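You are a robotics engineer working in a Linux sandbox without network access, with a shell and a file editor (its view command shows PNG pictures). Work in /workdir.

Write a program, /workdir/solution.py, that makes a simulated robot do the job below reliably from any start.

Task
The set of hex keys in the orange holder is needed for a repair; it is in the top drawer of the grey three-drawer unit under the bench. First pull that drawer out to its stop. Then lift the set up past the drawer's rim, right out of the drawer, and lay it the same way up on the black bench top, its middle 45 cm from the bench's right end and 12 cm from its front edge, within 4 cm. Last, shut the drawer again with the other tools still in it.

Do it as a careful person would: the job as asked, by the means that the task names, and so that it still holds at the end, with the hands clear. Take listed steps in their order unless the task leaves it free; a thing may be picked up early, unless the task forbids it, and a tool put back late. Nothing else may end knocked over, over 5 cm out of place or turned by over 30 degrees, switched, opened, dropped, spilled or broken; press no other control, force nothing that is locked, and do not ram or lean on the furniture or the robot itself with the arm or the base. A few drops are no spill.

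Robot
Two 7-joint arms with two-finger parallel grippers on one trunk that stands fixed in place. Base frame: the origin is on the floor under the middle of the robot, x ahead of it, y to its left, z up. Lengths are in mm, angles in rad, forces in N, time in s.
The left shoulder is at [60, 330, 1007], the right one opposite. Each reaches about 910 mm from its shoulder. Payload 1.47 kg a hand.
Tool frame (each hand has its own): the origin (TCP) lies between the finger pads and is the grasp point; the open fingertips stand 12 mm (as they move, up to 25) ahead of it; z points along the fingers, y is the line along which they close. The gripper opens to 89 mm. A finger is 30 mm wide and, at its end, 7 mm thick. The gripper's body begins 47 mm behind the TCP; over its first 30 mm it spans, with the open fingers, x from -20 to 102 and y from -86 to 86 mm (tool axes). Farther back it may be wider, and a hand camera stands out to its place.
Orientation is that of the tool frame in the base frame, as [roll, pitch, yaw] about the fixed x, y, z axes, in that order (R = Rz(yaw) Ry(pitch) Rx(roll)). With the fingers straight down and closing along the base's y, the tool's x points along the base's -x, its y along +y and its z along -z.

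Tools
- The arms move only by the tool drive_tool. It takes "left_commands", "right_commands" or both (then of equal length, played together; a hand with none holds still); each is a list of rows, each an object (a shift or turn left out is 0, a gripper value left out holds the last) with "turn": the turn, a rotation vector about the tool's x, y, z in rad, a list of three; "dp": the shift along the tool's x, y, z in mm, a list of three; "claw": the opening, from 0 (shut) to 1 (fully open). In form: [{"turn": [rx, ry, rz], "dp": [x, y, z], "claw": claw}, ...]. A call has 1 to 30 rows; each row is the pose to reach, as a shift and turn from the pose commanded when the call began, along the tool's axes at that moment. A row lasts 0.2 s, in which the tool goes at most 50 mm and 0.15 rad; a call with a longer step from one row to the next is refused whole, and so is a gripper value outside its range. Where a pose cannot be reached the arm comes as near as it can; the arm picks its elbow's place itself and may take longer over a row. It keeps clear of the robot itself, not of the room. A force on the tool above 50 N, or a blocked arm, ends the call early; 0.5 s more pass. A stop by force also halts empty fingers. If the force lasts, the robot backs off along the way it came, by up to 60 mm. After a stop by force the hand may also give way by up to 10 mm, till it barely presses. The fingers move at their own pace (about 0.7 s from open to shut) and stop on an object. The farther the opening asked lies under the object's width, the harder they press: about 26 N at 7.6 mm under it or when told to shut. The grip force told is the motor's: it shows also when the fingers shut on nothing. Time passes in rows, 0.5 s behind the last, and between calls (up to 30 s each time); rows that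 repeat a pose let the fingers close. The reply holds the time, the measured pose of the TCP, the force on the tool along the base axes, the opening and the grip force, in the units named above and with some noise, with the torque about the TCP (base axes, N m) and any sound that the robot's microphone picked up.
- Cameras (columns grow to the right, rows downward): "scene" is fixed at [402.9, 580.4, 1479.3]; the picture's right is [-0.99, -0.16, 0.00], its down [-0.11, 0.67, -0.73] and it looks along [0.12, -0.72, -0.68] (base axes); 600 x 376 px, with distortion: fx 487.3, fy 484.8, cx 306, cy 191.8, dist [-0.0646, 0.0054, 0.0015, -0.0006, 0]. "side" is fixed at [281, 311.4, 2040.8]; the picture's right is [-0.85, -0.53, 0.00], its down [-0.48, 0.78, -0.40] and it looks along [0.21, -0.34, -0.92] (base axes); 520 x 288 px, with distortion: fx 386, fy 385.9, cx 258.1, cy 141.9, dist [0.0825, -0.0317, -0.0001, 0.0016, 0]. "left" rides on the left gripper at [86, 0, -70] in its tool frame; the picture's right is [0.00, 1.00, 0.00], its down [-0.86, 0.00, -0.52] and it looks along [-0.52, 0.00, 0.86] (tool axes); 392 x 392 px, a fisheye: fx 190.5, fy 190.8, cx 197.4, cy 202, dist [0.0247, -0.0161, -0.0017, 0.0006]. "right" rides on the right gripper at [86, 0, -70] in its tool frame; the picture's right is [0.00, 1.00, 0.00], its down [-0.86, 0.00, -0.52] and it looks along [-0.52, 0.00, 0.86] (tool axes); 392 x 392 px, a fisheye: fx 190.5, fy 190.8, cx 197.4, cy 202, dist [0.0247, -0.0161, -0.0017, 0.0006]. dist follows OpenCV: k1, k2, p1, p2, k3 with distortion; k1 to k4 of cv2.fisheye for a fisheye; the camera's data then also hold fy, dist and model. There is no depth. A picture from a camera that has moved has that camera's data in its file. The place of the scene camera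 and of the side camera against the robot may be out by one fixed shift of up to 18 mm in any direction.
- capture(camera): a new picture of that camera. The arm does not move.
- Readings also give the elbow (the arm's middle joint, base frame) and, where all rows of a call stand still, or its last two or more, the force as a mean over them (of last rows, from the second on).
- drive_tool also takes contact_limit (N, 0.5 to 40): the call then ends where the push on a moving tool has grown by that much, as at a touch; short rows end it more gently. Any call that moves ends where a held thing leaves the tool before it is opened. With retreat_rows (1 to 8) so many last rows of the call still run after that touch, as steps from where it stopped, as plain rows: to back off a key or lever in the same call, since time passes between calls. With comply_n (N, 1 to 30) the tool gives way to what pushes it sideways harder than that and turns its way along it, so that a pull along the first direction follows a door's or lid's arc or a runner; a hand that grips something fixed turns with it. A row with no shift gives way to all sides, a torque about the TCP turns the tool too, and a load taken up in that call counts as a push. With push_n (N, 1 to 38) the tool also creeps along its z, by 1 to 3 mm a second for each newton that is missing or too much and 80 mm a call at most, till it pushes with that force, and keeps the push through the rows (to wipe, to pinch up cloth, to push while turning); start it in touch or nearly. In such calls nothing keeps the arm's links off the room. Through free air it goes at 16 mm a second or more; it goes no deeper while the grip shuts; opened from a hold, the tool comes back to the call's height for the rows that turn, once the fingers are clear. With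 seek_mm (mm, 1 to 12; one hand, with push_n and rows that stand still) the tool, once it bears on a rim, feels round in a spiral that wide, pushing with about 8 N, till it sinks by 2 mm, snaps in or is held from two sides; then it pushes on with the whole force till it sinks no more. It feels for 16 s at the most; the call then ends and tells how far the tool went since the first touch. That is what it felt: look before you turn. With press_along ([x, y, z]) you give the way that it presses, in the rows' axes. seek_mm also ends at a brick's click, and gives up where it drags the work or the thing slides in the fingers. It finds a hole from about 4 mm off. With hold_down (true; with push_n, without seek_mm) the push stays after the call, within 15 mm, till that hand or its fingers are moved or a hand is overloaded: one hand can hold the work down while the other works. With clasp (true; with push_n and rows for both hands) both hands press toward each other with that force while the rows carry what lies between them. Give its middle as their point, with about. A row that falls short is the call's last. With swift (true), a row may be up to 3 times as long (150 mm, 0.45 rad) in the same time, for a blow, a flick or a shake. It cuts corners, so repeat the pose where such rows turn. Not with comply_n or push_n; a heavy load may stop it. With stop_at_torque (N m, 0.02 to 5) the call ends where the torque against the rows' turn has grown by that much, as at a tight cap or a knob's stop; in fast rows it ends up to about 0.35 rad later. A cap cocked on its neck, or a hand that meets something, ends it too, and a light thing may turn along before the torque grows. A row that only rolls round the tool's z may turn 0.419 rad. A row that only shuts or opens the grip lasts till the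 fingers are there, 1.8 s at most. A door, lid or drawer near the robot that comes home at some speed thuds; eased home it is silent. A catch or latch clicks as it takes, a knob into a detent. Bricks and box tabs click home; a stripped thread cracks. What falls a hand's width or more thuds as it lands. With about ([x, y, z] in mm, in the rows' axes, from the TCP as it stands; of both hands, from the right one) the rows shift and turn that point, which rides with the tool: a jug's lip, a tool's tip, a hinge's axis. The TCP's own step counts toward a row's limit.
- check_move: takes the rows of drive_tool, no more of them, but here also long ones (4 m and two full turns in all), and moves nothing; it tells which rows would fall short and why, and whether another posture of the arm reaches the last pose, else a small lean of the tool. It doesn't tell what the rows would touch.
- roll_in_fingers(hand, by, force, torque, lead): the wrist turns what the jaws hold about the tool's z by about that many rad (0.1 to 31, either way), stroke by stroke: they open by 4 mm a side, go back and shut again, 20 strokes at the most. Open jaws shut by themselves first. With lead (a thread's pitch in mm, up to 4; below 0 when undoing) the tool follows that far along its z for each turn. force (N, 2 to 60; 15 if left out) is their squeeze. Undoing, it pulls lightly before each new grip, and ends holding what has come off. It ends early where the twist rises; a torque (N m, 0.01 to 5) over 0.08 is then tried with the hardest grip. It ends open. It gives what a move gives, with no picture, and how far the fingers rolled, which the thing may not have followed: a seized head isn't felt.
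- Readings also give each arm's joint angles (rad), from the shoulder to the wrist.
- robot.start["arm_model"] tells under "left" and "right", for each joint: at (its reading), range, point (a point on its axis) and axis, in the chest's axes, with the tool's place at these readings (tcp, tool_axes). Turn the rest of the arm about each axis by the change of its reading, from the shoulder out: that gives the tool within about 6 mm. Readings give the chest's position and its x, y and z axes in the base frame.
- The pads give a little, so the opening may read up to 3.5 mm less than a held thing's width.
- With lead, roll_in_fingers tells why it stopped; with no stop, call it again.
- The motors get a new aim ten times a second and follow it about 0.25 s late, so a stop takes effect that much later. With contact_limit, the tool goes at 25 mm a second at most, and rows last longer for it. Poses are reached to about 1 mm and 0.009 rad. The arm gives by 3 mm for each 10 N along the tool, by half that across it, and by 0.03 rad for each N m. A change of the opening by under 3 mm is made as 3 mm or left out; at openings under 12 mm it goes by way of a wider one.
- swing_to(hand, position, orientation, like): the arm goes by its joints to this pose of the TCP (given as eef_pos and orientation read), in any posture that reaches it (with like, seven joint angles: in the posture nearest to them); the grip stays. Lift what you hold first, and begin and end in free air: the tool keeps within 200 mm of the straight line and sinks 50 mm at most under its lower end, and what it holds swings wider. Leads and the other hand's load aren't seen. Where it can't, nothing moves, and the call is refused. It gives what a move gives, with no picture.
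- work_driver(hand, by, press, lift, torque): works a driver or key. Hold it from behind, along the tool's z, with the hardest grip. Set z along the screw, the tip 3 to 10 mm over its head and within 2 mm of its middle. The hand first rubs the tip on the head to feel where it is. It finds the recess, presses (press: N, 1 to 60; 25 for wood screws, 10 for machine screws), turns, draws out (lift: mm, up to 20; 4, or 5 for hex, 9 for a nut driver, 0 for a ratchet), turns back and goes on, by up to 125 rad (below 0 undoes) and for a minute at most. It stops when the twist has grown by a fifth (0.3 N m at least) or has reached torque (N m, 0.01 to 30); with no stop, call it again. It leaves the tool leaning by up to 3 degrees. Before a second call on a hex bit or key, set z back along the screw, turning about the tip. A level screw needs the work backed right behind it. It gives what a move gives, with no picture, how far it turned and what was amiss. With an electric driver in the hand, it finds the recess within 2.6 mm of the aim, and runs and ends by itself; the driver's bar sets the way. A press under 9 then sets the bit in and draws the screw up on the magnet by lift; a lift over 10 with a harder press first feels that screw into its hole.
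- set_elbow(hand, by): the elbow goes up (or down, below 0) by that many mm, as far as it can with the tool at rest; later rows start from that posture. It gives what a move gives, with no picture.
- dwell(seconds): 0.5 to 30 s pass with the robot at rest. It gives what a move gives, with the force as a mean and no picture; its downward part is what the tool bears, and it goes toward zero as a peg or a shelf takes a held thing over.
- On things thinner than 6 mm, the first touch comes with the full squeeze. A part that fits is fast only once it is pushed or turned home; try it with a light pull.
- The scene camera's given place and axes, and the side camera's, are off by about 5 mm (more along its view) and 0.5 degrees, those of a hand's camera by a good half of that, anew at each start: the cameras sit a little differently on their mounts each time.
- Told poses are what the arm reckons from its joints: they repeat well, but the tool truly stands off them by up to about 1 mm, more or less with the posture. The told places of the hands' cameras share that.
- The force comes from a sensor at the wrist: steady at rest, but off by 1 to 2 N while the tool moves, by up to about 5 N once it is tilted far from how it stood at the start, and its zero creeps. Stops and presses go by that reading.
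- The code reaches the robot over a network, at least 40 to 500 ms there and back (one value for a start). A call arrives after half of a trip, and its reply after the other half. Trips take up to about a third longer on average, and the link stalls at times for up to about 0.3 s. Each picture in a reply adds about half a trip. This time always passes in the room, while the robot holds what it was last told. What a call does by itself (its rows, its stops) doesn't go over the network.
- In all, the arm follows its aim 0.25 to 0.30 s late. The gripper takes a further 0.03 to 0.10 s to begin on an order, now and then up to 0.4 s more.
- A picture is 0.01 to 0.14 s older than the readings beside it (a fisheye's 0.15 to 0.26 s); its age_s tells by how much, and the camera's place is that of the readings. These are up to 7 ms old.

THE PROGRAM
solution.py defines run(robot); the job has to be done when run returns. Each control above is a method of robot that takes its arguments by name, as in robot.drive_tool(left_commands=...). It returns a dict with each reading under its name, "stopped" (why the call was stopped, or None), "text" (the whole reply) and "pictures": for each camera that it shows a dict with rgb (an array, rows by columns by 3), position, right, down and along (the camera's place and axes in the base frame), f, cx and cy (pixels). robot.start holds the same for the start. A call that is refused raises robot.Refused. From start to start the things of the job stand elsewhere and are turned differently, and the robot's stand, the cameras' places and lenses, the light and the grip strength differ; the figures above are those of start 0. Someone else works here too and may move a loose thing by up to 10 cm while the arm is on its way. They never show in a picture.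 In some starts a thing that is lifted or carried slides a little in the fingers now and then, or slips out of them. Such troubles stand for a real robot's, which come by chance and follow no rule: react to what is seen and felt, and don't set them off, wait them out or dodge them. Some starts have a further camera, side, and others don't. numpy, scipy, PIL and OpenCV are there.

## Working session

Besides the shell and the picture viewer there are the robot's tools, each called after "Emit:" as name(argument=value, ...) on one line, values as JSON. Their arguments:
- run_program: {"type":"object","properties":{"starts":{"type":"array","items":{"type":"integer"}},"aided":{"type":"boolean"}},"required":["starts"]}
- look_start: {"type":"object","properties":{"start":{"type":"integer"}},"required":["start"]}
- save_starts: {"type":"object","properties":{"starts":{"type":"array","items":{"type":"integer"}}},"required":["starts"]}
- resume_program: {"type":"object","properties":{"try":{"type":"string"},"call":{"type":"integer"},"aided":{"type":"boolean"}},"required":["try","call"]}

Start 0 reads:
time: 0.0
left_eef_pos: [428.5, 175.4, 1030.1]
left_orientation: [-3.141, 0.0, -3.142]
left_contact_force: [0.0, 0.0, 0.0]
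left_ft_torque: [0.0, 0.0, 0.0]
left_opening: 88.8
left_gripper_force: 0.1
left_joint angles: [0.686, -0.278, -0.255, 2.136, -0.072, 1.274, -2.681]
left_elbow: [44.1, 359.9, 1303.0]
right_eef_pos: [407.5, -218.9, 1064.5]
right_orientation: [-3.141, 0.0, 3.141]
right_contact_force: [0.0, 0.0, 0.0]
right_ft_torque: [0.0, 0.0, 0.0]
right_opening: 88.8
right_gripper_force: 0.0
right_joint angles: [1.363, -0.613, -0.782, 2.121, -0.419, 1.492, -2.426]
right_elbow: [67.9, -473.0, 1267.9]
chest position: [-0.1, 0.1, 1007.1]
chest axes: [[1.0, -0.0002, 0.0], [0.0002, 1.0, 0.0], [0.0, 0.0, 1.0]]
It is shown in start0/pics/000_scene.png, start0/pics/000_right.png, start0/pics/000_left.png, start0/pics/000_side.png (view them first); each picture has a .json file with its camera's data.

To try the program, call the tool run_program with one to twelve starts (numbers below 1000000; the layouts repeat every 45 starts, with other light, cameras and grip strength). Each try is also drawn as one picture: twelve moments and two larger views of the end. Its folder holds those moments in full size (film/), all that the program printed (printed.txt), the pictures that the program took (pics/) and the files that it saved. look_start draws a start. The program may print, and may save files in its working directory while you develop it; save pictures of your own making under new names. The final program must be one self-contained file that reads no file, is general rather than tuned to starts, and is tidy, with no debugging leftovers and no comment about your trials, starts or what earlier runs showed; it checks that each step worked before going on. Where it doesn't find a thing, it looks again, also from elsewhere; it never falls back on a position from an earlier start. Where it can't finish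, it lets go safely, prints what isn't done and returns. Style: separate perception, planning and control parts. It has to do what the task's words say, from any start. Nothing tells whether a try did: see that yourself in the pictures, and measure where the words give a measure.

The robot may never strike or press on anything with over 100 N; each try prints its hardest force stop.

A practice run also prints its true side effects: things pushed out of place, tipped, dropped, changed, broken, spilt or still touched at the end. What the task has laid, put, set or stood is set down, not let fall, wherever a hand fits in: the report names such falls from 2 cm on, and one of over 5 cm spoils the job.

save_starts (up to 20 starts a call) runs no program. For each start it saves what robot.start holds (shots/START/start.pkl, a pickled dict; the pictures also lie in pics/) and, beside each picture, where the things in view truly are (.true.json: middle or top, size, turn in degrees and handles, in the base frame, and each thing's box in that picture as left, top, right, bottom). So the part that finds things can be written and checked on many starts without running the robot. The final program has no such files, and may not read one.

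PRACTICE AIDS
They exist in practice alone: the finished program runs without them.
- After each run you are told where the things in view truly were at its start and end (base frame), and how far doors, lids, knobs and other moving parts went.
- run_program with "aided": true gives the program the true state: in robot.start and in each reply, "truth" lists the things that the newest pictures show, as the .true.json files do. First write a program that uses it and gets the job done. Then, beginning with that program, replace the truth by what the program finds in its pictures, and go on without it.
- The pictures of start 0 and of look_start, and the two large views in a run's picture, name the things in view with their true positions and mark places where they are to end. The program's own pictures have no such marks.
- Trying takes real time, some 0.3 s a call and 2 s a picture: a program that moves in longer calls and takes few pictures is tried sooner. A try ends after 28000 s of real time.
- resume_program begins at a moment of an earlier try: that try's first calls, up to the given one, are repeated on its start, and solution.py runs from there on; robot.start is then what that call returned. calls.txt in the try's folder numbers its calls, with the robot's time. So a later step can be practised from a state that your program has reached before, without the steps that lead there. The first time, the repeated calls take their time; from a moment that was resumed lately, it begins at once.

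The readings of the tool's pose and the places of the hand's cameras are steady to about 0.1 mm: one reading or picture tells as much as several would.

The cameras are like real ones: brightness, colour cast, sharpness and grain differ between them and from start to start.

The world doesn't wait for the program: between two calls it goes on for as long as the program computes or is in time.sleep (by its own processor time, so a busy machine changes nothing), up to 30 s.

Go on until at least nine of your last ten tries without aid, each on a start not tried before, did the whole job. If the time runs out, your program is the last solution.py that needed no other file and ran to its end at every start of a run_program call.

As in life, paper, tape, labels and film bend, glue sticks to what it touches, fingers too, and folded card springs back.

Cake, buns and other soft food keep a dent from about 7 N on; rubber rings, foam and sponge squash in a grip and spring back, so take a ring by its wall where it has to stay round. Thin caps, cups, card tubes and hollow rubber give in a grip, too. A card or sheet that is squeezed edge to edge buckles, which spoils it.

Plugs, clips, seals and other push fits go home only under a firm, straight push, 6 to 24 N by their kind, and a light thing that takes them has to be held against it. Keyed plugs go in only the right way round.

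```bash
cd /workdir; ls -laR . | head -50; cat start0/pics/*.json; nproc; python3 -V; python3 -c "import cv2, scipy, numpy; print(cv2.__version__, scipy.__version__, numpy.__version__)"
```

```text
.:
total 16
drwxr-xr-x  4 agent agent 4096 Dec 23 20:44 .
drwxr-xr-x 22 root  root  4096 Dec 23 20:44 ..
drwxr-xr-x  2 agent agent 4096 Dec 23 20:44 pics
drwxr-xr-x  3 agent agent 4096 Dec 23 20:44 start0

./pics:
total 8
drwxr-xr-x 2 agent agent 4096 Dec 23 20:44 .
drwxr-xr-x 4 agent agent 4096 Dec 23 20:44 ..

./start0:
total 12
drwxr-xr-x 3 agent agent 4096 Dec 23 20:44 .
drwxr-xr-x 4 agent agent 4096 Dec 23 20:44 ..
drwxr-xr-x 2 agent agent 4096 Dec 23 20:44 pics

./start0/pics:
total 872
drwxr-xr-x 2 agent agent   4096 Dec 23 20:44 .
drwxr-xr-x 3 agent agent   4096 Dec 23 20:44 ..
-rw-r--r-- 1 agent agent    272 Jan  1  1970 000_left.json
-rw-r--r-- 1 agent agent 180980 Jan  1  1970 000_left.png
-rw-r--r-- 1 agent agent    272 Jan  1  1970 000_right.json
-rw-r--r-- 1 agent agent 173647 Jan  1  1970 000_right.png
-rw-r--r-- 1 agent agent    274 Jan  1  1970 000_scene.json
-rw-r--r-- 1 agent agent 260220 Jan  1  1970 000_scene.png
-rw-r--r-- 1 agent agent    275 Jan  1  1970 000_side.json
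-rw-r--r-- 1 agent agent 242559 Jan  1  1970 000_side.png
{"position": [342.8, 175.7, 1099.7], "right": [0.0018, 1.0, -0.0008], "down": [0.8555, -0.0011, 0.5178], "along": [0.5178, -0.0016, -0.8555], "f": 190.5, "cx": 197.4, "cy": 202.0, "fy": 190.8, "dist": [0.0247, -0.0161, -0.0017, 0.0006], "model": "fisheye", "age_s": 0.245}{"position": [322.4, -219.0, 1134.9], "right": [0.0004, 1.0, -0.0011], "down": [0.8557, 0.0002, 0.5174], "along": [0.5175, -0.0012, -0.8557], "f": 190.5, "cx": 197.4, "cy": 202.0, "fy": 190.8, "dist": [0.0247, -0.0161, -0.0017, 0.0006], "model": "fisheye", "age_s": 0.194}{"position": [402.9, 580.4, 1479.3], "right": [-0.9872, -0.1597, 0.0], "down": [-0.109, 0.6737, -0.7309], "along": [0.1167, -0.7215, -0.6825], "f": 487.3, "cx": 306.0, "cy": 191.8, "fy": 484.8, "dist": [-0.0646, 0.0054, 0.0015, -0.0006, 0], "model": "radial", "age_s": 0.05}{"position": [281.0, 311.4, 2040.8], "right": [-0.8502, -0.5264, 0.0], "down": [-0.4826, 0.7794, -0.3995], "along": [0.2103, -0.3397, -0.9167], "f": 386.0, "cx": 258.1, "cy": 141.9, "fy": 385.9, "dist": [0.0825, -0.0317, -0.0001, 0.0016, 0], "model": "radial", "age_s": 0.06}2
Python 3.13.15
4.12.0 1.16.1 2.3.5
```

View /workdir/start0/pics/000_scene.png

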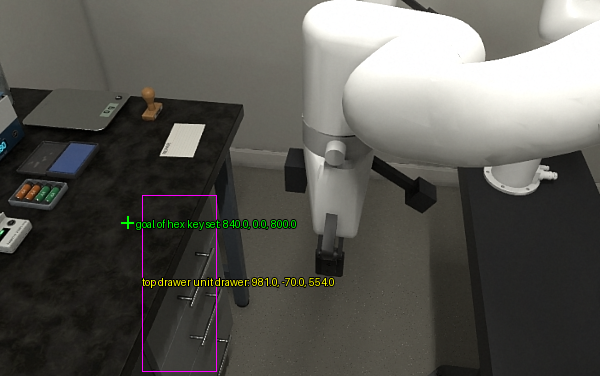

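View /workdir/start0/pics/000_right.png

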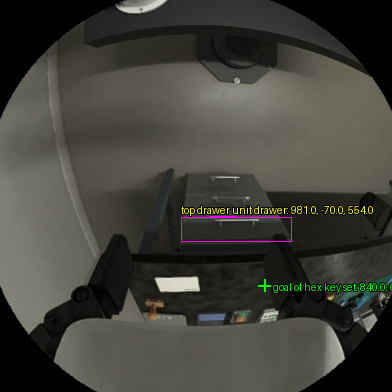

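View /workdir/start0/pics/000_left.png

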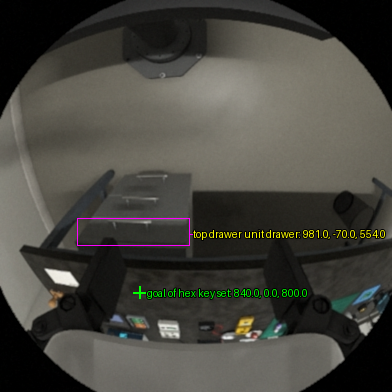

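View /workdir/start0/pics/000_side.png

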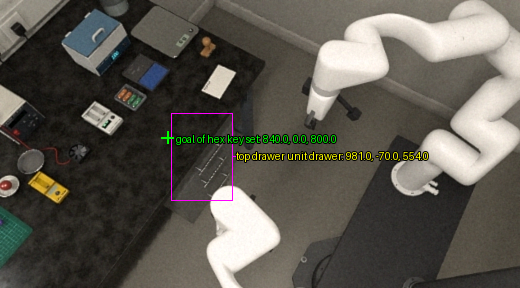

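Emit:
save_starts(starts=[0,1,2,3,4,5,6,7,8,9,10,11,12,13,14,15,16,17,18,19])

```text
shots/0: start.pkl, pics/000_scene.true.json, pics/000_right.true.json, pics/000_left.true.json, pics/000_side.true.json
shots/1: start.pkl, pics/000_scene.true.json, pics/000_right.true.json, pics/000_left.true.json, pics/000_side.true.json
shots/2: start.pkl, pics/000_scene.true.json, pics/000_right.true.json, pics/000_left.true.json, pics/000_side.true.json
shots/3: start.pkl, pics/000_scene.true.json, pics/000_right.true.json, pics/000_left.true.json, pics/000_side.true.json
shots/4: start.pkl, pics/000_scene.true.json, pics/000_right.true.json, pics/000_left.true.json, pics/000_side.true.json
shots/5: start.pkl, pics/000_scene.true.json, pics/000_right.true.json, pics/000_left.true.json, pics/000_side.true.json
shots/6: start.pkl, pics/000_scene.true.json, pics/000_right.true.json, pics/000_left.true.json, pics/000_side.true.json
shots/7: start.pkl, pics/000_scene.true.json, pics/000_right.true.json, pics/000_left.true.json, pics/000_side.true.json
shots/8: start.pkl, pics/000_scene.true.json, pics/000_right.true.json, pics/000_left.true.json, pics/000_side.true.json
shots/9: start.pkl, pics/000_scene.true.json, pics/000_right.true.json, pics/000_left.true.json, pics/000_side.true.json
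shots/10: start.pkl, pics/000_scene.true.json, pics/000_right.true.json, pics/000_left.true.json, pics/000_side.true.json
shots/11: start.pkl, pics/000_scene.true.json, pics/000_right.true.json, pics/000_left.true.json, pics/000_side.true.json
shots/12: start.pkl, pics/000_scene.true.json, pics/000_right.true.json, pics/000_left.true.json, pics/000_side.true.json
shots/13: start.pkl, pics/000_scene.true.json, pics/000_right.true.json, pics/000_left.true.json, pics/000_side.true.json
shots/14: start.pkl, pics/000_scene.true.json, pics/000_right.true.json, pics/000_left.true.json, pics/000_side.true.json
shots/15: start.pkl, pics/000_scene.true.json, pics/000_right.true.json, pics/000_left.true.json, pics/000_side.true.json
shots/16: start.pkl, pics/000_scene.true.json, pics/000_right.true.json, pics/000_left.true.json, pics/000_side.true.json
shots/17: start.pkl, pics/000_scene.true.json, pics/000_right.true.json, pics/000_left.true.json, pics/000_side.true.json
shots/18: start.pkl, pics/000_scene.true.json, pics/000_right.true.json, pics/000_left.true.json, pics/000_side.true.json
shots/19: start.pkl, pics/000_scene.true.json, pics/000_right.true.json, pics/000_left.true.json, pics/000_side.true.json
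```

Emit:
save_starts(starts=[20,21,22,23,24,25,26,27,28,29,30,31])

```text
shots/20: start.pkl, pics/000_scene.true.json, pics/000_right.true.json, pics/000_left.true.json, pics/000_side.true.json
shots/21: start.pkl, pics/000_scene.true.json, pics/000_right.true.json, pics/000_left.true.json, pics/000_side.true.json
shots/22: start.pkl, pics/000_scene.true.json, pics/000_right.true.json, pics/000_left.true.json, pics/000_side.true.json
shots/23: start.pkl, pics/000_scene.true.json, pics/000_right.true.json, pics/000_left.true.json, pics/000_side.true.json
shots/24: start.pkl, pics/000_scene.true.json, pics/000_right.true.json, pics/000_left.true.json, pics/000_side.true.json
shots/25: start.pkl, pics/000_scene.true.json, pics/000_right.true.json, pics/000_left.true.json, pics/000_side.true.json
shots/26: start.pkl, pics/000_scene.true.json, pics/000_right.true.json, pics/000_left.true.json, pics/000_side.true.json
shots/27: start.pkl, pics/000_scene.true.json, pics/000_right.true.json, pics/000_left.true.json, pics/000_side.true.json
shots/28: start.pkl, pics/000_scene.true.json, pics/000_right.true.json, pics/000_left.true.json, pics/000_side.true.json
shots/29: start.pkl, pics/000_scene.true.json, pics/000_right.true.json, pics/000_left.true.json, pics/000_side.true.json
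shots/30: start.pkl, pics/000_scene.true.json, pics/000_right.true.json, pics/000_left.true.json, pics/000_side.true.json
shots/31: start.pkl, pics/000_scene.true.json, pics/000_right.true.json, pics/000_left.true.json, pics/000_side.true.json
```

```bash
cd /workdir; ls shots/0 shots/0/pics; for f in shots/0/pics/*.true.json; do echo $f; cat $f; echo; done; python3 -c "
import pickle
s=pickle.load(open('shots/0/start.pkl','rb'))
for k,v in s.items():
    if k=='pictures':
        for c,p in v.items(): print(c,{a:(b if a!='rgb' else b.shape) for a,b in p.items()})
    else: print(k,repr(v))
"
```

```text
shots/0:
pics
start.pkl

shots/0/pics:
000_left.json
000_left.png
000_left.true.json
000_right.json
000_right.png
000_right.true.json
000_scene.json
000_scene.png
000_scene.true.json
000_side.json
000_side.png
000_side.true.json
shots/0/pics/000_left.true.json
{"time_s": 0.0, "things": [{"name": "top drawer unit drawer", "centre": [981.0, -70.0, 554.0], "handles": [[742.0, -70.0, 570.0]], "moves": "slides", "axis": [-1.0, 0.0, 0.0], "now": 0.0, "shut_open": [0.0, 455.0], "box": [77, 218, 189, 245]}, {"name": "right bench end", "top": [870.0, -200.0, 800.0], "size": [400.0, 220.0], "yaw": -90.0}]}
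shots/0/pics/000_right.true.json
{"time_s": 0.0, "things": [{"name": "top drawer unit drawer", "centre": [981.0, -70.0, 554.0], "handles": [[742.0, -70.0, 570.0]], "moves": "slides", "axis": [-1.0, 0.0, 0.0], "now": 0.0, "shut_open": [0.0, 455.0], "box": [181, 217, 291, 241]}, {"name": "right bench end", "top": [870.0, -200.0, 800.0], "size": [400.0, 220.0], "yaw": -90.0}]}
shots/0/pics/000_scene.true.json
{"time_s": 0.0, "things": [{"name": "top drawer unit drawer", "centre": [981.0, -70.0, 554.0], "handles": [[742.0, -70.0, 570.0]], "moves": "slides", "axis": [-1.0, 0.0, 0.0], "now": 0.0, "shut_open": [0.0, 455.0], "box": [142, 195, 216, 371]}, {"name": "right bench end", "top": [870.0, -200.0, 800.0], "size": [400.0, 220.0], "yaw": -90.0}]}
shots/0/pics/000_side.true.json
{"time_s": 0.0, "things": [{"name": "top drawer unit drawer", "centre": [981.0, -70.0, 554.0], "handles": [[742.0, -70.0, 570.0]], "moves": "slides", "axis": [-1.0, 0.0, 0.0], "now": 0.0, "shut_open": [0.0, 455.0], "box": [171, 113, 232, 200]}, {"name": "right bench end", "top": [870.0, -200.0, 800.0], "size": [400.0, 220.0], "yaw": -90.0}]}
stopped None
text 'time: 0.0\nleft_eef_pos: [428.5, 175.4, 1030.1]\nleft_orientation: [-3.141, 0.0, -3.142]\nleft_contact_force: [0.0, 0.0, 0.0]\nleft_ft_torque: [0.0, 0.0, 0.0]\nleft_opening: 88.8\nleft_gripper_force: 0.1\nleft_joint angles: [0.686, -0.278, -0.255, 2.136, -0.072, 1.274, -2.681]\nleft_elbow: [44.1, 359.9, 1303.0]\nright_eef_pos: [407.5, -218.9, 1064.5]\nright_orientation: [-3.141, 0.0, 3.141]\nright_contact_force: [0.0, 0.0, 0.0]\nright_ft_torque: [0.0, 0.0, 0.0]\nright_opening: 88.8\nright_gripper_force: 0.0\nright_joint angles: [1.363, -0.613, -0.782, 2.121, -0.419, 1.492, -2.426]\nright_elbow: [67.9, -473.0, 1267.9]\nchest position: [-0.1, 0.1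, 1007.1]\nchest axes: [[1.0, -0.0002, 0.0], [0.0002, 1.0, 0.0], [0.0, 0.0, 1.0]]'
time 0.0
left_eef_pos [428.5, 175.4, 1030.1]
left_orientation [-3.141, 0.0, -3.142]
left_contact_force [0.0, 0.0, 0.0]
left_ft_torque [0.0, 0.0, 0.0]
left_opening 88.8
left_gripper_force 0.1
left_joint angles [0.686, -0.278, -0.255, 2.136, -0.072, 1.274, -2.681]
left_elbow [44.1, 359.9, 1303.0]
right_eef_pos [407.5, -218.9, 1064.5]
right_orientation [-3.141, 0.0, 3.141]
right_contact_force [0.0, 0.0, 0.0]
right_ft_torque [0.0, 0.0, 0.0]
right_opening 88.8
right_gripper_force 0.0
right_joint angles [1.363, -0.613, -0.782, 2.121, -0.419, 1.492, -2.426]
right_elbow [67.9, -473.0, 1267.9]
chest position [-0.1, 0.1, 1007.1]
chest axes [[1.0, -0.0002, 0.0], [0.0002, 1.0, 0.0], [0.0, 0.0, 1.0]]
scene {'position': array([ 402.9,  580.4, 1479.3]), 'right': array([-0.9872, -0.1597,  0.    ]), 'down': array([-0.109 ,  0.6737, -0.7309]), 'along': array([ 0.1167, -0.7215, -0.6825]), 'f': 487.3, 'cx': 306.0, 'cy': 191.8, 'fy': 484.8, 'dist': array([-0.0646,  0.0054,  0.0015, -0.0006,  0.    ]), 'model': 'radial', 'age_s': 0.05, 'rgb': (376, 600, 3)}
right {'position': array([ 322.4, -219. , 1134.9]), 'right': array([ 4.0e-04,  1.0e+00, -1.1e-03]), 'down': array([8.557e-01, 2.000e-04, 5.174e-01]), 'along': array([ 0.5175, -0.0012, -0.8557]), 'f': 190.5, 'cx': 197.4, 'cy': 202.0, 'fy': 190.8, 'dist': array([ 0.0247, -0.0161, -0.0017,  0.0006]), 'model': 'fisheye', 'age_s': 0.194, 'rgb': (392, 392, 3)}
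left {'position': array([ 342.8,  175.7, 1099.7]), 'right': array([ 1.8e-03,  1.0e+00, -8.0e-04]), 'down': array([ 0.8555, -0.0011,  0.5178]), 'along': array([ 0.5178, -0.0016, -0.8555]), 'f': 190.5, 'cx': 197.4, 'cy': 202.0, 'fy': 190.8, 'dist': array([ 0.0247, -0.0161, -0.0017,  0.0006]), 'model': 'fisheye', 'age_s': 0.245, 'rgb': (392, 392, 3)}
side {'position': array([ 281. ,  311.4, 2040.8]), 'right': array([-0.8502, -0.5264,  0.    ]), 'down': array([-0.4826,  0.7794, -0.3995]), 'along': array([ 0.2103, -0.3397, -0.9167]), 'f': 386.0, 'cx': 258.1, 'cy': 141.9, 'fy': 385.9, 'dist': array([ 0.0825, -0.0317, -0.0001,  0.0016,  0.    ]), 'model': 'radial', 'age_s': 0.06, 'rgb': (288, 520, 3)}
arm_model {'left': {'at': [0.68504, -0.27698, -0.25447, 2.13576, -0.07226, 1.27479, -2.681], 'range': [[-3.05433, 3.05433], [-2.02458, 2.05949], [-3.05433, 3.05433], [-0.05236, 3.15905], [-3.05433, 3.05433], [-1.65806, 3.10669], [-3.05433, 3.05433]], 'point': [[60.0, 330.0, 0.0], [60.0, 330.0, 0.0], [-2.1, 380.7, 281.8], [44.1, 360.0, 295.7], [360.2, 209.2, 269.9], [360.2, 209.2, 269.9], [428.3, 175.4, 172.9]], 'axis': [[0.0, 0.0, -1.0], [0.6328, 0.7743, 0.0], [0.2118, -0.1731, -0.9619], [0.4249, 0.9026, -0.0688], [-0.8567, 0.4256, 0.2914], [0.4449, 0.8956, 0.0002], [-0.0003, -0.0001, 1.0]], 'slides': [False, False, False, False, False, False, False], 'tcp': [428.4, 175.4, 23.1], 'tool_axes': [[-1.0, 0.0005, -0.0003], [0.0005, 1.0, 0.0001], [0.0003, 0.0001, -1.0]]}, 'right': {'at': [1.36363, -0.61279, -0.78226, 2.1204, -0.41923, 1.49173, -2.42548], 'range': [[-3.05433, 3.05433], [-2.02458, 2.05949], [-3.05433, 3.05433], [-0.05236, 3.15905], [-3.05433, 3.05433], [-1.65806, 3.10669], [-3.05433, 3.05433]], 'point': [[60.0, -330.0, 0.0], [60.0, -330.0, 0.0], [25.3, -494.9, 239.7], [67.8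, -472.7, 261.1], [350.3, -268.6, 304.5], [350.3, -268.6, 304.5], [407.6, -218.8, 207.4]], 'axis': [[0.0, 0.0, 1.0], [-0.9786, 0.2057, 0.0], [-0.1183, -0.5629, 0.818], [-0.5755, 0.7102, 0.4055], [0.7518, 0.6546, -0.0794], [-0.6566, 0.7542, -0.0003], [-0.0002, -0.0005, -1.0]], 'slides': [False, False, False, False, False, False, False], 'tcp': [407.5, -218.9, 57.6], 'tool_axes': [[-1.0, -0.0003, 0.0002], [-0.0003, 1.0, -0.0005], [-0.0002, -0.0005, -1.0]]}}
```

```bash
cd /workdir; cat > list.py <<'E'
import pickle, json, glob, os
for i in range(45):
    if not os.path.exists(f'shots/{i}'): continue
    s=pickle.load(open(f'shots/{i}/start.pkl','rb'))
    th={}
    for f in glob.glob(f'shots/{i}/pics/*.true.json'):
        for t in json.load(open(f))['things']:
            t.pop('box',None); th[t['name']]=t
    print(i, list(s['pictures']), s['left_eef_pos'], s['right_eef_pos'], s['chest position'], s['chest axes'][0], s['pictures']['scene']['position'], s['pictures']['right']['rgb'].shape, s['pictures']['right']['f'])
    for t in th.values(): print('    ', t)
E
python3 list.py
```

```text
0 ['scene', 'right', 'left', 'side'] [428.5, 175.4, 1030.1] [407.5, -218.9, 1064.5] [-0.1, 0.1, 1007.1] [1.0, -0.0002, 0.0] [ 402.9  580.4 1479.3] (392, 392, 3) 190.5
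     {'name': 'top drawer unit drawer', 'centre': [981.0, -70.0, 554.0], 'handles': [[742.0, -70.0, 570.0]], 'moves': 'slides', 'axis': [-1.0, 0.0, 0.0], 'now': 0.0, 'shut_open': [0.0, 455.0]}
     {'name': 'right bench end', 'top': [870.0, -200.0, 800.0], 'size': [400.0, 220.0], 'yaw': -90.0}
1 ['scene', 'right', 'left', 'side'] [385.9, 66.2, 1086.9] [568.7, -299.7, 999.2] [0.1, -0.1, 1006.9] [1.0, 0.0, 0.0] [ 548.8  405.6 1572.9] (392, 392, 3) 190.5
     {'name': 'top drawer unit drawer', 'centre': [981.0, -120.0, 554.0], 'handles': [[742.0, -120.0, 570.0]], 'moves': 'slides', 'axis': [-1.0, 0.0, 0.0], 'now': 0.0, 'shut_open': [0.0, 455.0]}
     {'name': 'right bench end', 'top': [870.0, -250.0, 800.0], 'size': [400.0, 220.0], 'yaw': -90.0}
     {'name': 'repair ticket', 'centre': [820.0, -330.0, 800.0], 'size': [127.0, 76.0, 0.0], 'yaw': -85.0, 'tilt': 0, 'foot_top_z': [800.0, 800.0]}
     {'name': 'rubber stamp', 'centre': [930.0, -420.0, 839.0], 'size': [62.0, 32.0, 78.0], 'yaw': -90.0, 'tilt': 0, 'foot_top_z': [800.0, 878.0], 'handles': [[930.0, -420.0, 861.0]]}
2 ['scene', 'right', 'left', 'side'] [441.0, 140.0, 1060.7] [472.2, -285.3, 1037.2] [0.0, -0.0, 1006.9] [1.0, -0.0002, 0.0] [ 201.4  944.9 1464.2] (392, 392, 3) 190.5
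     {'name': 'top drawer unit drawer', 'centre': [981.0, -120.0, 554.0], 'handles': [[742.0, -120.0, 570.0]], 'moves': 'slides', 'axis': [-1.0, 0.0, 0.0], 'now': 0.0, 'shut_open': [0.0, 455.0]}
     {'name': 'right bench end', 'top': [870.0, -250.0, 800.0], 'size': [400.0, 220.0], 'yaw': -90.0}
     {'name': 'repair ticket', 'centre': [820.0, -330.0, 800.0], 'size': [127.0, 76.0, 0.0], 'yaw': -85.0, 'tilt': 0, 'foot_top_z': [800.0, 800.0]}
3 ['scene', 'right', 'left', 'side'] [483.9, 212.1, 1002.1] [429.5, -171.7, 1060.2] [0.1, 0.0, 1007.1] [1.0, -0.0002, 0.0] [ 438.4  659.  1441.2] (392, 392, 3) 190.5
     {'name': 'top drawer unit drawer', 'centre': [981.0, -20.0, 554.0], 'handles': [[742.0, -20.0, 570.0]], 'moves': 'slides', 'axis': [-1.0, 0.0, 0.0], 'now': 0.0, 'shut_open': [0.0, 455.0]}
     {'name': 'right bench end', 'top': [870.0, -150.0, 800.0], 'size': [400.0, 220.0], 'yaw': -90.0}
4 ['scene', 'right', 'left', 'side'] [429.5, 171.8, 1056.3] [428.8, -174.5, 1044.3] [0.1, 0.0, 1007.0] [1.0, -0.0002, 0.0] [ 375.2  721.4 1285.7] (392, 392, 3) 190.5
     {'name': 'top drawer unit drawer', 'centre': [931.0, -70.0, 554.0], 'handles': [[692.0, -70.0, 570.0]], 'moves': 'slides', 'axis': [-1.0, 0.0, 0.0], 'now': 0.0, 'shut_open': [0.0, 455.0]}
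     {'name': 'right bench end', 'top': [820.0, -200.0, 800.0], 'size': [400.0, 220.0], 'yaw': -90.0}
     {'name': 'repair ticket', 'centre': [770.0, -280.0, 800.0], 'size': [127.0, 76.0, 0.0], 'yaw': -85.0, 'tilt': 0, 'foot_top_z': [800.0, 800.0]}
5 ['scene', 'right', 'left', 'side'] [453.3, 93.4, 1022.4] [403.4, -225.7, 1062.9] [0.1, -0.0, 1007.3] [1.0, -0.0002, 0.0] [ 212.3 -774.5 1521. ] (392, 392, 3) 190.5
     {'name': 'top drawer unit drawer', 'centre': [931.0, -120.0, 554.0], 'handles': [[692.0, -120.0, 570.0]], 'moves': 'slides', 'axis': [-1.0, 0.0, 0.0], 'now': 0.0, 'shut_open': [0.0, 455.0]}
     {'name': 'right bench end', 'top': [820.0, -250.0, 800.0], 'size': [400.0, 220.0], 'yaw': -90.0}
6 ['scene', 'right', 'left', 'side'] [440.6, 141.9, 998.7] [432.0, -314.2, 1045.5] [-0.1, -0.0, 1007.1] [1.0, -0.0002, 0.0] [  88.3 -714.9 1469.8] (392, 392, 3) 190.5
     {'name': 'top drawer unit drawer', 'centre': [981.0, -120.0, 554.0], 'handles': [[742.0, -120.0, 570.0]], 'moves': 'slides', 'axis': [-1.0, 0.0, 0.0], 'now': 0.0, 'shut_open': [0.0, 455.0]}
     {'name': 'right bench end', 'top': [870.0, -250.0, 800.0], 'size': [400.0, 220.0], 'yaw': -90.0}
7 ['scene', 'right', 'left', 'side'] [425.8, 181.0, 1036.1] [461.1, -261.5, 1025.6] [-0.0, 0.0, 1006.9] [1.0, -0.0002, 0.0] [ 406.2 -903.1 1356.1] (392, 392, 3) 190.5
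     {'name': 'top drawer unit drawer', 'centre': [981.0, -70.0, 554.0], 'handles': [[742.0, -70.0, 570.0]], 'moves': 'slides', 'axis': [-1.0, 0.0, 0.0], 'now': 0.0, 'shut_open': [0.0, 455.0]}
     {'name': 'right bench end', 'top': [870.0, -200.0, 800.0], 'size': [400.0, 220.0], 'yaw': -90.0}
     {'name': 'repair ticket', 'centre': [820.0, -280.0, 800.0], 'size': [127.0, 76.0, 0.0], 'yaw': -85.0, 'tilt': 0, 'foot_top_z': [800.0, 800.0]}
8 ['scene', 'right', 'left', 'side'] [434.7, 491.6, 1030.6] [462.7, 15.7, 1013.9] [0.2, -0.1, 1007.0] [1.0, 0.0, 0.0] [ 692.2 -438.8 1439.4] (392, 392, 3) 190.5
     {'name': 'top drawer unit drawer', 'centre': [779.0, 680.0, 554.0], 'handles': [[610.0, 511.0, 570.0]], 'moves': 'slides', 'axis': [-0.71, -0.71, 0.0], 'now': 0.0, 'shut_open': [0.0, 455.0]}
     {'name': 'right bench end', 'top': [792.0, 509.0, 800.0], 'size': [400.0, 220.0], 'yaw': -45.0}
     {'name': 'repair ticket', 'centre': [813.0, 417.0, 800.0], 'size': [127.0, 76.0, 0.0], 'yaw': -40.0, 'tilt': 0, 'foot_top_z': [800.0, 800.0]}
9 ['scene', 'right', 'left', 'side'] [454.1, 663.3, 1078.2] [448.9, -214.2, 1064.8] [-0.0, 0.1, 1007.1] [1.0, 0.0004, 0.0] [ 857.  -875.2 1358.7] (392, 392, 3) 190.5
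     {'name': 'top drawer unit drawer', 'centre': [884.0, 220.0, 554.0], 'handles': [[716.0, 51.0, 570.0]], 'moves': 'slides', 'axis': [-0.71, -0.71, 0.0], 'now': 0.0, 'shut_open': [0.0, 455.0]}
     {'name': 'right bench end', 'top': [898.0, 50.0, 800.0], 'size': [400.0, 220.0], 'yaw': -45.0}
     {'name': 'grey and purple screwdriver', 'centre': [586.0, 750.0, 814.0], 'size': [23.0, 23.0, 110.0], 'yaw': 142.0, 'tilt': 91, 'foot_top_z': [801.0, 826.0]}
     {'name': 'trackball base', 'centre': [484.0, 809.0, 814.0], 'size': [135.0, 96.0, 21.0], 'yaw': -45.0, 'tilt': 0, 'foot_top_z': [803.0, 824.0]}
     {'name': 'red trackball ball', 'centre': [671.0, 693.0, 824.0], 'size': [34.0, 34.0, 34.0], 'yaw': -45.0, 'tilt': 0, 'foot_top_z': [807.0, 841.0]}
     {'name': 'battery tester', 'centre': [636.0, 566.0, 816.0], 'size': [50.0, 120.0, 32.0], 'yaw': -45.0, 'tilt': 0, 'foot_top_z': [800.0, 832.0]}
     {'name': 'trackball top shell', 'centre': [557.0, 876.0, 820.0], 'size': [143.0, 132.0, 34.0], 'yaw': -45.0, 'tilt': 0, 'foot_top_z': [803.0, 837.0]}
     {'name': 'small white dish', 'centre': [671.0, 693.0, 810.0], 'size': [70.0, 68.0, 19.0], 'yaw': -45.0, 'tilt': 0, 'foot_top_z': [800.0, 819.0]}
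     {'name': 'scroll wheel', 'centre': [518.0, 898.0, 821.0], 'handles': [[518.0, 898.0, 833.0]], 'moves': 'turns', 'axis': [0.61, 0.79, 0.0], 'pivot': [518.0, 898.0, 821.0], 'now': 0.0, 'shut_open': [0.0, 360.0]}
     {'name': 'green grid mat', 'centre': [460.0, 884.0, 801.0], 'size': [450.0, 300.0, 3.0], 'yaw': -45.0, 'tilt': 0, 'foot_top_z': [800.0, 803.0]}
     {'name': 'black extension bar', 'centre': [437.0, 944.0, 814.0], 'size': [9.0, 7.0, 60.0], 'yaw': 45.0, 'tilt': 90, 'foot_top_z': [810.0, 818.0]}
     {'name': 'steel screw dish', 'centre': [742.0, 623.0, 809.0], 'size': [84.0, 82.0, 17.0], 'yaw': -45.0, 'tilt': 0, 'foot_top_z': [800.0, 817.0]}
     {'name': 'cooling fan lead', 'centre': [795.0, 610.0, 860.0], 'corners': [[857.0, 666.0, 976.0], [857.0, 666.0, 976.0], [716.0, 521.0, 802.0], [727.0, 503.0, 804.0]], 'top_z': 987.0}
     {'name': 'light blue bit case', 'centre': [473.0, 981.0, 811.0], 'size': [70.0, 121.0, 16.0], 'yaw': -45.0, 'tilt': 0, 'foot_top_z': [803.0, 819.0]}
     {'name': 'cooling fan plug', 'centre': [855.0, 665.0, 950.0], 'size': [13.0, 13.0, 38.0], 'yaw': -45.0, 'tilt': 0, 'foot_top_z': [931.0, 969.0]}
     {'name': 'white box of mouse feet', 'centre': [684.0, 894.0, 806.0], 'size': [54.0, 34.0, 9.0], 'yaw': -45.0, 'tilt': 5, 'foot_top_z': [800.0, 812.0]}
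10 ['scene', 'right', 'left', 'side'] [439.4, 145.7, 1011.0] [405.9, -221.5, 1085.9] [-0.1, -0.1, 1007.0] [1.0, -0.0002, 0.0] [ 318.7 -764.7 1553.9] (392, 392, 3) 190.5
     {'name': 'top drawer unit drawer', 'centre': [931.0, -120.0, 554.0], 'handles': [[692.0, -120.0, 570.0]], 'moves': 'slides', 'axis': [-1.0, 0.0, 0.0], 'now': 0.0, 'shut_open': [0.0, 455.0]}
     {'name': 'right bench end', 'top': [820.0, -250.0, 800.0], 'size': [400.0, 220.0], 'yaw': -90.0}
11 ['scene', 'right', 'left', 'side'] [328.6, 628.0, 1015.0] [366.3, -136.9, 1078.8] [-0.0, 0.0, 1007.0] [1.0, 0.0, 0.0] [ 900.  -479.2 1576.6] (392, 392, 3) 190.5
     {'name': 'top drawer unit drawer', 'centre': [814.0, 291.0, 554.0], 'handles': [[645.0, 122.0, 570.0]], 'moves': 'slides', 'axis': [-0.71, -0.71, 0.0], 'now': 0.0, 'shut_open': [0.0, 455.0]}
     {'name': 'right bench end', 'top': [827.0, 120.0, 800.0], 'size': [400.0, 220.0], 'yaw': -45.0}
     {'name': 'battery test button', 'centre': [539.0, 610.0, 819.0], 'handles': [[539.0, 610.0, 821.0]], 'moves': 'slides', 'axis': [0.0, 0.0, -1.0], 'now': -0.0, 'shut_open': [0.0, 2.0]}
     {'name': 'battery tester', 'centre': [566.0, 636.0, 816.0], 'size': [50.0, 120.0, 32.0], 'yaw': -45.0, 'tilt': 0, 'foot_top_z': [800.0, 832.0]}
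     {'name': 'grey and purple screwdriver', 'centre': [515.0, 821.0, 814.0], 'size': [23.0, 23.0, 110.0], 'yaw': 142.0, 'tilt': 91, 'foot_top_z': [801.0, 826.0]}
     {'name': 'trackball base', 'centre': [413.0, 879.0, 814.0], 'size': [135.0, 96.0, 21.0], 'yaw': -45.0, 'tilt': 0, 'foot_top_z': [803.0, 824.0]}
     {'name': 'red trackball ball', 'centre': [601.0, 764.0, 824.0], 'size': [34.0, 34.0, 34.0], 'yaw': -45.0, 'tilt': 0, 'foot_top_z': [807.0, 841.0]}
     {'name': 'small white dish', 'centre': [601.0, 764.0, 810.0], 'size': [70.0, 68.0, 19.0], 'yaw': -45.0, 'tilt': 0, 'foot_top_z': [800.0, 819.0]}
     {'name': 'green grid mat', 'centre': [390.0, 955.0, 801.0], 'size': [450.0, 300.0, 3.0], 'yaw': -45.0, 'tilt': 0, 'foot_top_z': [800.0, 803.0]}
     {'name': 'trackball top shell', 'centre': [486.0, 947.0, 820.0], 'size': [143.0, 132.0, 34.0], 'yaw': -45.0, 'tilt': 0, 'foot_top_z': [803.0, 837.0]}
     {'name': 'steel screw dish', 'centre': [672.0, 693.0, 809.0], 'size': [84.0, 82.0, 17.0], 'yaw': -45.0, 'tilt': 0, 'foot_top_z': [800.0, 817.0]}
     {'name': 'cooling fan rotor', 'centre': [672.0, 544.0, 810.0], 'moves': 'turns', 'axis': [0.0, 0.0, 1.0], 'pivot': [672.0, 544.0, 810.0], 'now': -0.0, 'shut_open': [0.0, 360.0]}
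     {'name': 'small cooling fan', 'centre': [672.0, 544.0, 809.0], 'size': [60.0, 60.0, 18.0], 'yaw': -45.0, 'tilt': 0, 'foot_top_z': [800.0, 818.0]}
     {'name': 'scroll wheel', 'centre': [448.0, 968.0, 821.0], 'handles': [[448.0, 968.0, 833.0]], 'moves': 'turns', 'axis': [0.61, 0.79, 0.0], 'pivot': [448.0, 968.0, 821.0], 'now': 0.0, 'shut_open': [0.0, 360.0]}
     {'name': 'cooling fan lead', 'centre': [725.0, 681.0, 860.0], 'corners': [[786.0, 736.0, 976.0], [786.0, 736.0, 976.0], [646.0, 591.0, 802.0], [657.0, 573.0, 804.0]], 'top_z': 987.0}
     {'name': 'black extension bar', 'centre': [367.0, 1014.0, 814.0], 'size': [9.0, 7.0, 60.0], 'yaw': 45.0, 'tilt': 90, 'foot_top_z': [810.0, 818.0]}
12 ['scene', 'right', 'left', 'side'] [324.1, 489.7, 1047.4] [385.0, 72.5, 1059.4] [0.0, 0.0, 1007.1] [1.0, 0.0004, 0.0] [ 745.2 -455.5 1407.8] (392, 392, 3) 190.5
     {'name': 'top drawer unit drawer', 'centre': [708.0, 609.0, 554.0], 'handles': [[539.0, 440.0, 570.0]], 'moves': 'slides', 'axis': [-0.71, -0.71, 0.0], 'now': 0.0, 'shut_open': [0.0, 455.0]}
     {'name': 'right bench end', 'top': [721.0, 439.0, 800.0], 'size': [400.0, 220.0], 'yaw': -45.0}
13 ['scene', 'right', 'left', 'side'] [447.8, 118.0, 984.2] [545.2, -287.4, 995.0] [0.2, -0.0, 1007.0] [1.0, -0.0002, 0.0] [ 508.5 -972.5 1342.6] (392, 392, 3) 190.5
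     {'name': 'top drawer unit drawer', 'centre': [931.0, -120.0, 554.0], 'handles': [[692.0, -120.0, 570.0]], 'moves': 'slides', 'axis': [-1.0, 0.0, 0.0], 'now': 0.0, 'shut_open': [0.0, 455.0]}
     {'name': 'right bench end', 'top': [820.0, -250.0, 800.0], 'size': [400.0, 220.0], 'yaw': -90.0}
     {'name': 'repair ticket', 'centre': [770.0, -330.0, 800.0], 'size': [127.0, 76.0, 0.0], 'yaw': -85.0, 'tilt': 0, 'foot_top_z': [800.0, 800.0]}
     {'name': 'rubber stamp', 'centre': [880.0, -420.0, 839.0], 'size': [62.0, 32.0, 78.0], 'yaw': -90.0, 'tilt': 0, 'foot_top_z': [800.0, 878.0], 'handles': [[880.0, -420.0, 861.0]]}
14 ['scene', 'right', 'left', 'side'] [411.1, 211.7, 1053.5] [420.8, -192.0, 1038.3] [0.1, 0.1, 1007.1] [1.0, -0.0002, 0.0] [ 441.7 -747.  1501.5] (392, 392, 3) 190.5
     {'name': 'top drawer unit drawer', 'centre': [931.0, -20.0, 554.0], 'handles': [[692.0, -20.0, 570.0]], 'moves': 'slides', 'axis': [-1.0, 0.0, 0.0], 'now': 0.0, 'shut_open': [0.0, 455.0]}
     {'name': 'right bench end', 'top': [820.0, -150.0, 800.0], 'size': [400.0, 220.0], 'yaw': -90.0}
     {'name': 'repair ticket', 'centre': [770.0, -230.0, 800.0], 'size': [127.0, 76.0, 0.0], 'yaw': -85.0, 'tilt': 0, 'foot_top_z': [800.0, 800.0]}
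15 ['scene', 'right', 'left', 'side'] [448.2, 115.5, 1052.5] [394.7, -243.6, 1043.9] [-0.0, 0.1, 1007.0] [1.0, 0.0002, 0.0] [ 698.8  579.1 1394.1] (392, 392, 3) 190.5
     {'name': 'top drawer unit drawer', 'centre': [715.0, -319.0, 554.0], 'handles': [[546.0, -150.0, 570.0]], 'moves': 'slides', 'axis': [-0.71, 0.71, 0.0], 'now': 0.0, 'shut_open': [0.0, 455.0]}
     {'name': 'right bench end', 'top': [545.0, -332.0, 800.0], 'size': [400.0, 220.0], 'yaw': -135.0}
     {'name': 'repair ticket', 'centre': [453.0, -353.0, 800.0], 'size': [127.0, 76.0, 0.0], 'yaw': -130.0, 'tilt': 0, 'foot_top_z': [800.0, 800.0]}
     {'name': 'rubber stamp', 'centre': [467.0, -495.0, 839.0], 'size': [62.0, 32.0, 78.0], 'yaw': -135.0, 'tilt': 0, 'foot_top_z': [800.0, 878.0], 'handles': [[467.0, -495.0, 861.0]]}
     {'name': 'ink pad', 'centre': [711.0, -449.0, 808.0], 'size': [110.0, 144.0, 16.0], 'yaw': -135.0, 'tilt': 0, 'foot_top_z': [800.0, 816.0]}
     {'name': 'kitchen scale tare button', 'centre': [516.0, -593.0, 819.0], 'handles': [[516.0, -593.0, 821.0]], 'moves': 'slides', 'axis': [0.0, 0.0, -1.0], 'now': -0.0, 'shut_open': [0.0, 2.0]}
     {'name': 'rechargeable battery', 'centre': [754.0, -329.0, 811.0], 'size': [50.0, 14.0, 14.0], 'yaw': -135.0, 'tilt': 9, 'foot_top_z': [803.0, 819.0]}
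16 ['scene', 'right', 'left', 'side'] [424.9, 183.9, 1018.7] [434.1, -160.3, 1044.5] [-0.1, -0.3, 1006.8] [1.0, -0.0002, 0.0] [ 382.3  533.6 1540. ] (392, 392, 3) 190.5
     {'name': 'top drawer unit drawer', 'centre': [981.0, -20.0, 554.0], 'handles': [[742.0, -20.0, 570.0]], 'moves': 'slides', 'axis': [-1.0, 0.0, 0.0], 'now': 0.0, 'shut_open': [0.0, 455.0]}
     {'name': 'right bench end', 'top': [870.0, -150.0, 800.0], 'size': [400.0, 220.0], 'yaw': -90.0}
17 ['scene', 'right', 'left', 'side'] [416.5, 202.3, 1043.9] [422.4, -189.3, 1076.2] [-0.1, 0.0, 1007.0] [1.0, -0.0002, 0.0] [ 200.1  862.4 1688.6] (392, 392, 3) 190.5
     {'name': 'top drawer unit drawer', 'centre': [931.0, -20.0, 554.0], 'handles': [[692.0, -20.0, 570.0]], 'moves': 'slides', 'axis': [-1.0, 0.0, 0.0], 'now': 0.0, 'shut_open': [0.0, 455.0]}
     {'name': 'right bench end', 'top': [820.0, -150.0, 800.0], 'size': [400.0, 220.0], 'yaw': -90.0}
     {'name': 'repair ticket', 'centre': [770.0, -230.0, 800.0], 'size': [127.0, 76.0, 0.0], 'yaw': -85.0, 'tilt': 0, 'foot_top_z': [800.0, 800.0]}
18 ['scene', 'right', 'left', 'side'] [426.8, 179.1, 1031.7] [426.5, -180.6, 1078.5] [0.1, -0.0, 1007.0] [1.0, -0.0002, 0.0] [  24.6 -759.4 1322.7] (392, 392, 3) 190.5
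     {'name': 'top drawer unit drawer', 'centre': [981.0, -70.0, 554.0], 'handles': [[742.0, -70.0, 570.0]], 'moves': 'slides', 'axis': [-1.0, 0.0, 0.0], 'now': 0.0, 'shut_open': [0.0, 455.0]}
     {'name': 'right bench end', 'top': [870.0, -200.0, 800.0], 'size': [400.0, 220.0], 'yaw': -90.0}
19 ['scene', 'right', 'left', 'side'] [364.6, 142.3, 1083.7] [424.7, -185.1, 1053.8] [0.0, 0.2, 1007.1] [1.0, -0.0002, 0.0] [ 184.  -820.3 1392.2] (392, 392, 3) 190.5
     {'name': 'top drawer unit drawer', 'centre': [981.0, -70.0, 554.0], 'handles': [[742.0, -70.0, 570.0]], 'moves': 'slides', 'axis': [-1.0, 0.0, 0.0], 'now': 0.0, 'shut_open': [0.0, 455.0]}
     {'name': 'right bench end', 'top': [870.0, -200.0, 800.0], 'size': [400.0, 220.0], 'yaw': -90.0}
20 ['scene', 'right', 'left', 'side'] [452.3, 99.8, 1033.4] [382.2, -260.2, 1065.2] [-0.0, 0.1, 1007.1] [1.0, -0.0002, 0.0] [ 360.2 -995.2 1283.9] (392, 392, 3) 190.5
     {'name': 'top drawer unit drawer', 'centre': [981.0, -120.0, 554.0], 'handles': [[742.0, -120.0, 570.0]], 'moves': 'slides', 'axis': [-1.0, 0.0, 0.0], 'now': 0.0, 'shut_open': [0.0, 455.0]}
     {'name': 'right bench end', 'top': [870.0, -250.0, 800.0], 'size': [400.0, 220.0], 'yaw': -90.0}
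21 ['scene', 'right', 'left', 'side'] [427.7, 177.3, 1074.1] [419.5, -194.8, 1027.8] [0.1, 0.0, 1007.0] [1.0, -0.0002, 0.0] [ 226.9 -874.9 1311. ] (392, 392, 3) 190.5
     {'name': 'top drawer unit drawer', 'centre': [981.0, -70.0, 554.0], 'handles': [[742.0, -70.0, 570.0]], 'moves': 'slides', 'axis': [-1.0, 0.0, 0.0], 'now': 0.0, 'shut_open': [0.0, 455.0]}
     {'name': 'right bench end', 'top': [870.0, -200.0, 800.0], 'size': [400.0, 220.0], 'yaw': -90.0}
22 ['scene', 'right', 'left', 'side'] [376.7, 108.8, 1085.2] [392.7, -244.0, 1073.8] [-0.1, 0.0, 1007.0] [1.0, -0.0002, 0.0] [ 403.2 -850.5 1470.2] (392, 392, 3) 190.5
     {'name': 'top drawer unit drawer', 'centre': [931.0, -70.0, 554.0], 'handles': [[692.0, -70.0, 570.0]], 'moves': 'slides', 'axis': [-1.0, 0.0, 0.0], 'now': 0.0, 'shut_open': [0.0, 455.0]}
     {'name': 'right bench end', 'top': [820.0, -200.0, 800.0], 'size': [400.0, 220.0], 'yaw': -90.0}
23 ['scene', 'right', 'left', 'side'] [437.2, 151.1, 1063.0] [429.5, -170.4, 1032.1] [-0.0, -0.0, 1007.1] [1.0, -0.0002, 0.0] [ 311.8  622.5 1883.8] (392, 392, 3) 190.5
     {'name': 'top drawer unit drawer', 'centre': [1031.0, -20.0, 554.0], 'handles': [[792.0, -20.0, 570.0]], 'moves': 'slides', 'axis': [-1.0, 0.0, 0.0], 'now': 0.0, 'shut_open': [0.0, 455.0]}
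     {'name': 'right bench end', 'top': [920.0, -150.0, 800.0], 'size': [400.0, 220.0], 'yaw': -90.0}
24 ['scene', 'right', 'left', 'side'] [447.4, 121.0, 1024.2] [389.0, -249.8, 1073.4] [0.1, -0.0, 1007.1] [1.0, -0.0002, 0.0] [ 213.7 -893.4 1322.4] (392, 392, 3) 190.5
     {'name': 'top drawer unit drawer', 'centre': [981.0, -70.0, 554.0], 'handles': [[742.0, -70.0, 570.0]], 'moves': 'slides', 'axis': [-1.0, 0.0, 0.0], 'now': 0.0, 'shut_open': [0.0, 455.0]}
     {'name': 'right bench end', 'top': [870.0, -200.0, 800.0], 'size': [400.0, 220.0], 'yaw': -90.0}
25 ['scene', 'right', 'left', 'side'] [419.1, 197.2, 1058.9] [451.1, -102.4, 1005.5] [-0.0, -0.2, 1006.9] [1.0, 0.0004, 0.0] [ 954.  -450.1 1575.1] (392, 392, 3) 190.5
     {'name': 'top drawer unit drawer', 'centre': [814.0, 291.0, 554.0], 'handles': [[645.0, 122.0, 570.0]], 'moves': 'slides', 'axis': [-0.71, -0.71, 0.0], 'now': 0.0, 'shut_open': [0.0, 455.0]}
     {'name': 'right bench end', 'top': [827.0, 121.0, 800.0], 'size': [400.0, 220.0], 'yaw': -45.0}
26 ['scene', 'right', 'left', 'side'] [377.7, 102.4, 1079.1] [357.4, -160.2, 1087.7] [-0.1, 0.1, 1007.0] [1.0, 0.0, 0.0] [ 321.6  818.6 1681.3] (392, 392, 3) 190.5
     {'name': 'top drawer unit drawer', 'centre': [981.0, -70.0, 554.0], 'handles': [[742.0, -70.0, 570.0]], 'moves': 'slides', 'axis': [-1.0, 0.0, 0.0], 'now': 0.0, 'shut_open': [0.0, 455.0]}
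     {'name': 'right bench end', 'top': [870.0, -200.0, 800.0], 'size': [400.0, 220.0], 'yaw': -90.0}
27 ['scene', 'right', 'left', 'side'] [448.2, 117.4, 1004.3] [395.9, -240.2, 1089.5] [-0.1, 0.0, 1007.1] [1.0, -0.0002, 0.0] [ 168.4 -774.9 1470.1] (392, 392, 3) 190.5
     {'name': 'top drawer unit drawer', 'centre': [981.0, -120.0, 554.0], 'handles': [[742.0, -120.0, 570.0]], 'moves': 'slides', 'axis': [-1.0, 0.0, 0.0], 'now': 0.0, 'shut_open': [0.0, 455.0]}
     {'name': 'right bench end', 'top': [870.0, -250.0, 800.0], 'size': [400.0, 220.0], 'yaw': -90.0}
28 ['scene', 'right', 'left', 'side'] [448.1, 115.8, 1009.1] [405.7, -222.3, 1047.1] [0.0, 0.1, 1006.9] [1.0, -0.0002, 0.0] [ 341.2  604.6 1407.9] (392, 392, 3) 190.5
     {'name': 'top drawer unit drawer', 'centre': [931.0, -70.0, 554.0], 'handles': [[692.0, -70.0, 570.0]], 'moves': 'slides', 'axis': [-1.0, 0.0, 0.0], 'now': 0.0, 'shut_open': [0.0, 455.0]}
     {'name': 'right bench end', 'top': [820.0, -200.0, 800.0], 'size': [400.0, 220.0], 'yaw': -90.0}
     {'name': 'repair ticket', 'centre': [770.0, -280.0, 800.0], 'size': [127.0, 76.0, 0.0], 'yaw': -85.0, 'tilt': 0, 'foot_top_z': [800.0, 800.0]}
29 ['scene', 'right', 'left', 'side'] [447.3, 120.1, 1053.4] [407.6, -218.4, 1049.7] [0.2, 0.2, 1007.1] [1.0, -0.0002, 0.0] [ 504.8 -748.8 1585.8] (392, 392, 3) 190.5
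     {'name': 'top drawer unit drawer', 'centre': [931.0, -120.0, 554.0], 'handles': [[692.0, -120.0, 570.0]], 'moves': 'slides', 'axis': [-1.0, 0.0, 0.0], 'now': 0.0, 'shut_open': [0.0, 455.0]}
     {'name': 'right bench end', 'top': [820.0, -250.0, 800.0], 'size': [400.0, 220.0], 'yaw': -90.0}
30 ['scene', 'right', 'left', 'side'] [428.6, 175.0, 1051.9] [415.2, -203.5, 1076.8] [0.0, 0.1, 1006.9] [1.0, -0.0002, 0.0] [ 371.9 -851.2 1438.3] (392, 392, 3) 190.5
     {'name': 'top drawer unit drawer', 'centre': [881.0, -70.0, 554.0], 'handles': [[642.0, -70.0, 570.0]], 'moves': 'slides', 'axis': [-1.0, 0.0, 0.0], 'now': 0.0, 'shut_open': [0.0, 455.0]}
     {'name': 'right bench end', 'top': [770.0, -200.0, 800.0], 'size': [400.0, 220.0], 'yaw': -90.0}
     {'name': 'repair ticket', 'centre': [720.0, -280.0, 800.0], 'size': [127.0, 76.0, 0.0], 'yaw': -85.0, 'tilt': 0, 'foot_top_z': [800.0, 800.0]}
31 ['scene', 'right', 'left', 'side'] [429.6, 172.2, 1078.0] [361.9, -148.1, 1082.6] [0.1, -0.1, 1007.2] [1.0, -0.0002, 0.0] [ 569.4 -841.  1452.2] (392, 392, 3) 190.5
     {'name': 'top drawer unit drawer', 'centre': [981.0, -70.0, 554.0], 'handles': [[742.0, -70.0, 570.0]], 'moves': 'slides', 'axis': [-1.0, 0.0, 0.0], 'now': 0.0, 'shut_open': [0.0, 455.0]}
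     {'name': 'right bench end', 'top': [870.0, -200.0, 800.0], 'size': [400.0, 220.0], 'yaw': -90.0}
```

```bash
cd /workdir; cat > mont.py <<'E'
import pickle, sys, numpy as np, cv2
def mont(ids, out):
    rows=[]
    for i in ids:
        s=pickle.load(open(f'shots/{i}/start.pkl','rb'))
        ims=[]
        for c in ['scene','side','left','right']:
            if c in s['pictures']:
                im=s['pictures'][c]['rgb'][...,::-1].copy()
            else: im=np.zeros((288,520,3),np.uint8)
            im=cv2.resize(im,None,fx=392/im.shape[0],fy=392/im.shape[0])
            cv2.putText(im,f'{i} {c}',(5,15),0,0.5,(0,255,255),1)
            ims.append(im)
        r=np.hstack(ims); rows.append(r)
    w=max(r.shape[1] for r in rows)
    cv2.imwrite(out,np.vstack([np.pad(r,((0,0),(0,w-r.shape[1]),(0,0))) for r in rows]))
mont([int(a) for a in sys.argv[2:]],sys.argv[1])
E
mkdir -p tmp; python3 mont.py tmp/m1.png 1 5 8 9; python3 mont.py tmp/m2.png 12 15 23 30
```

```text
(no output)
```

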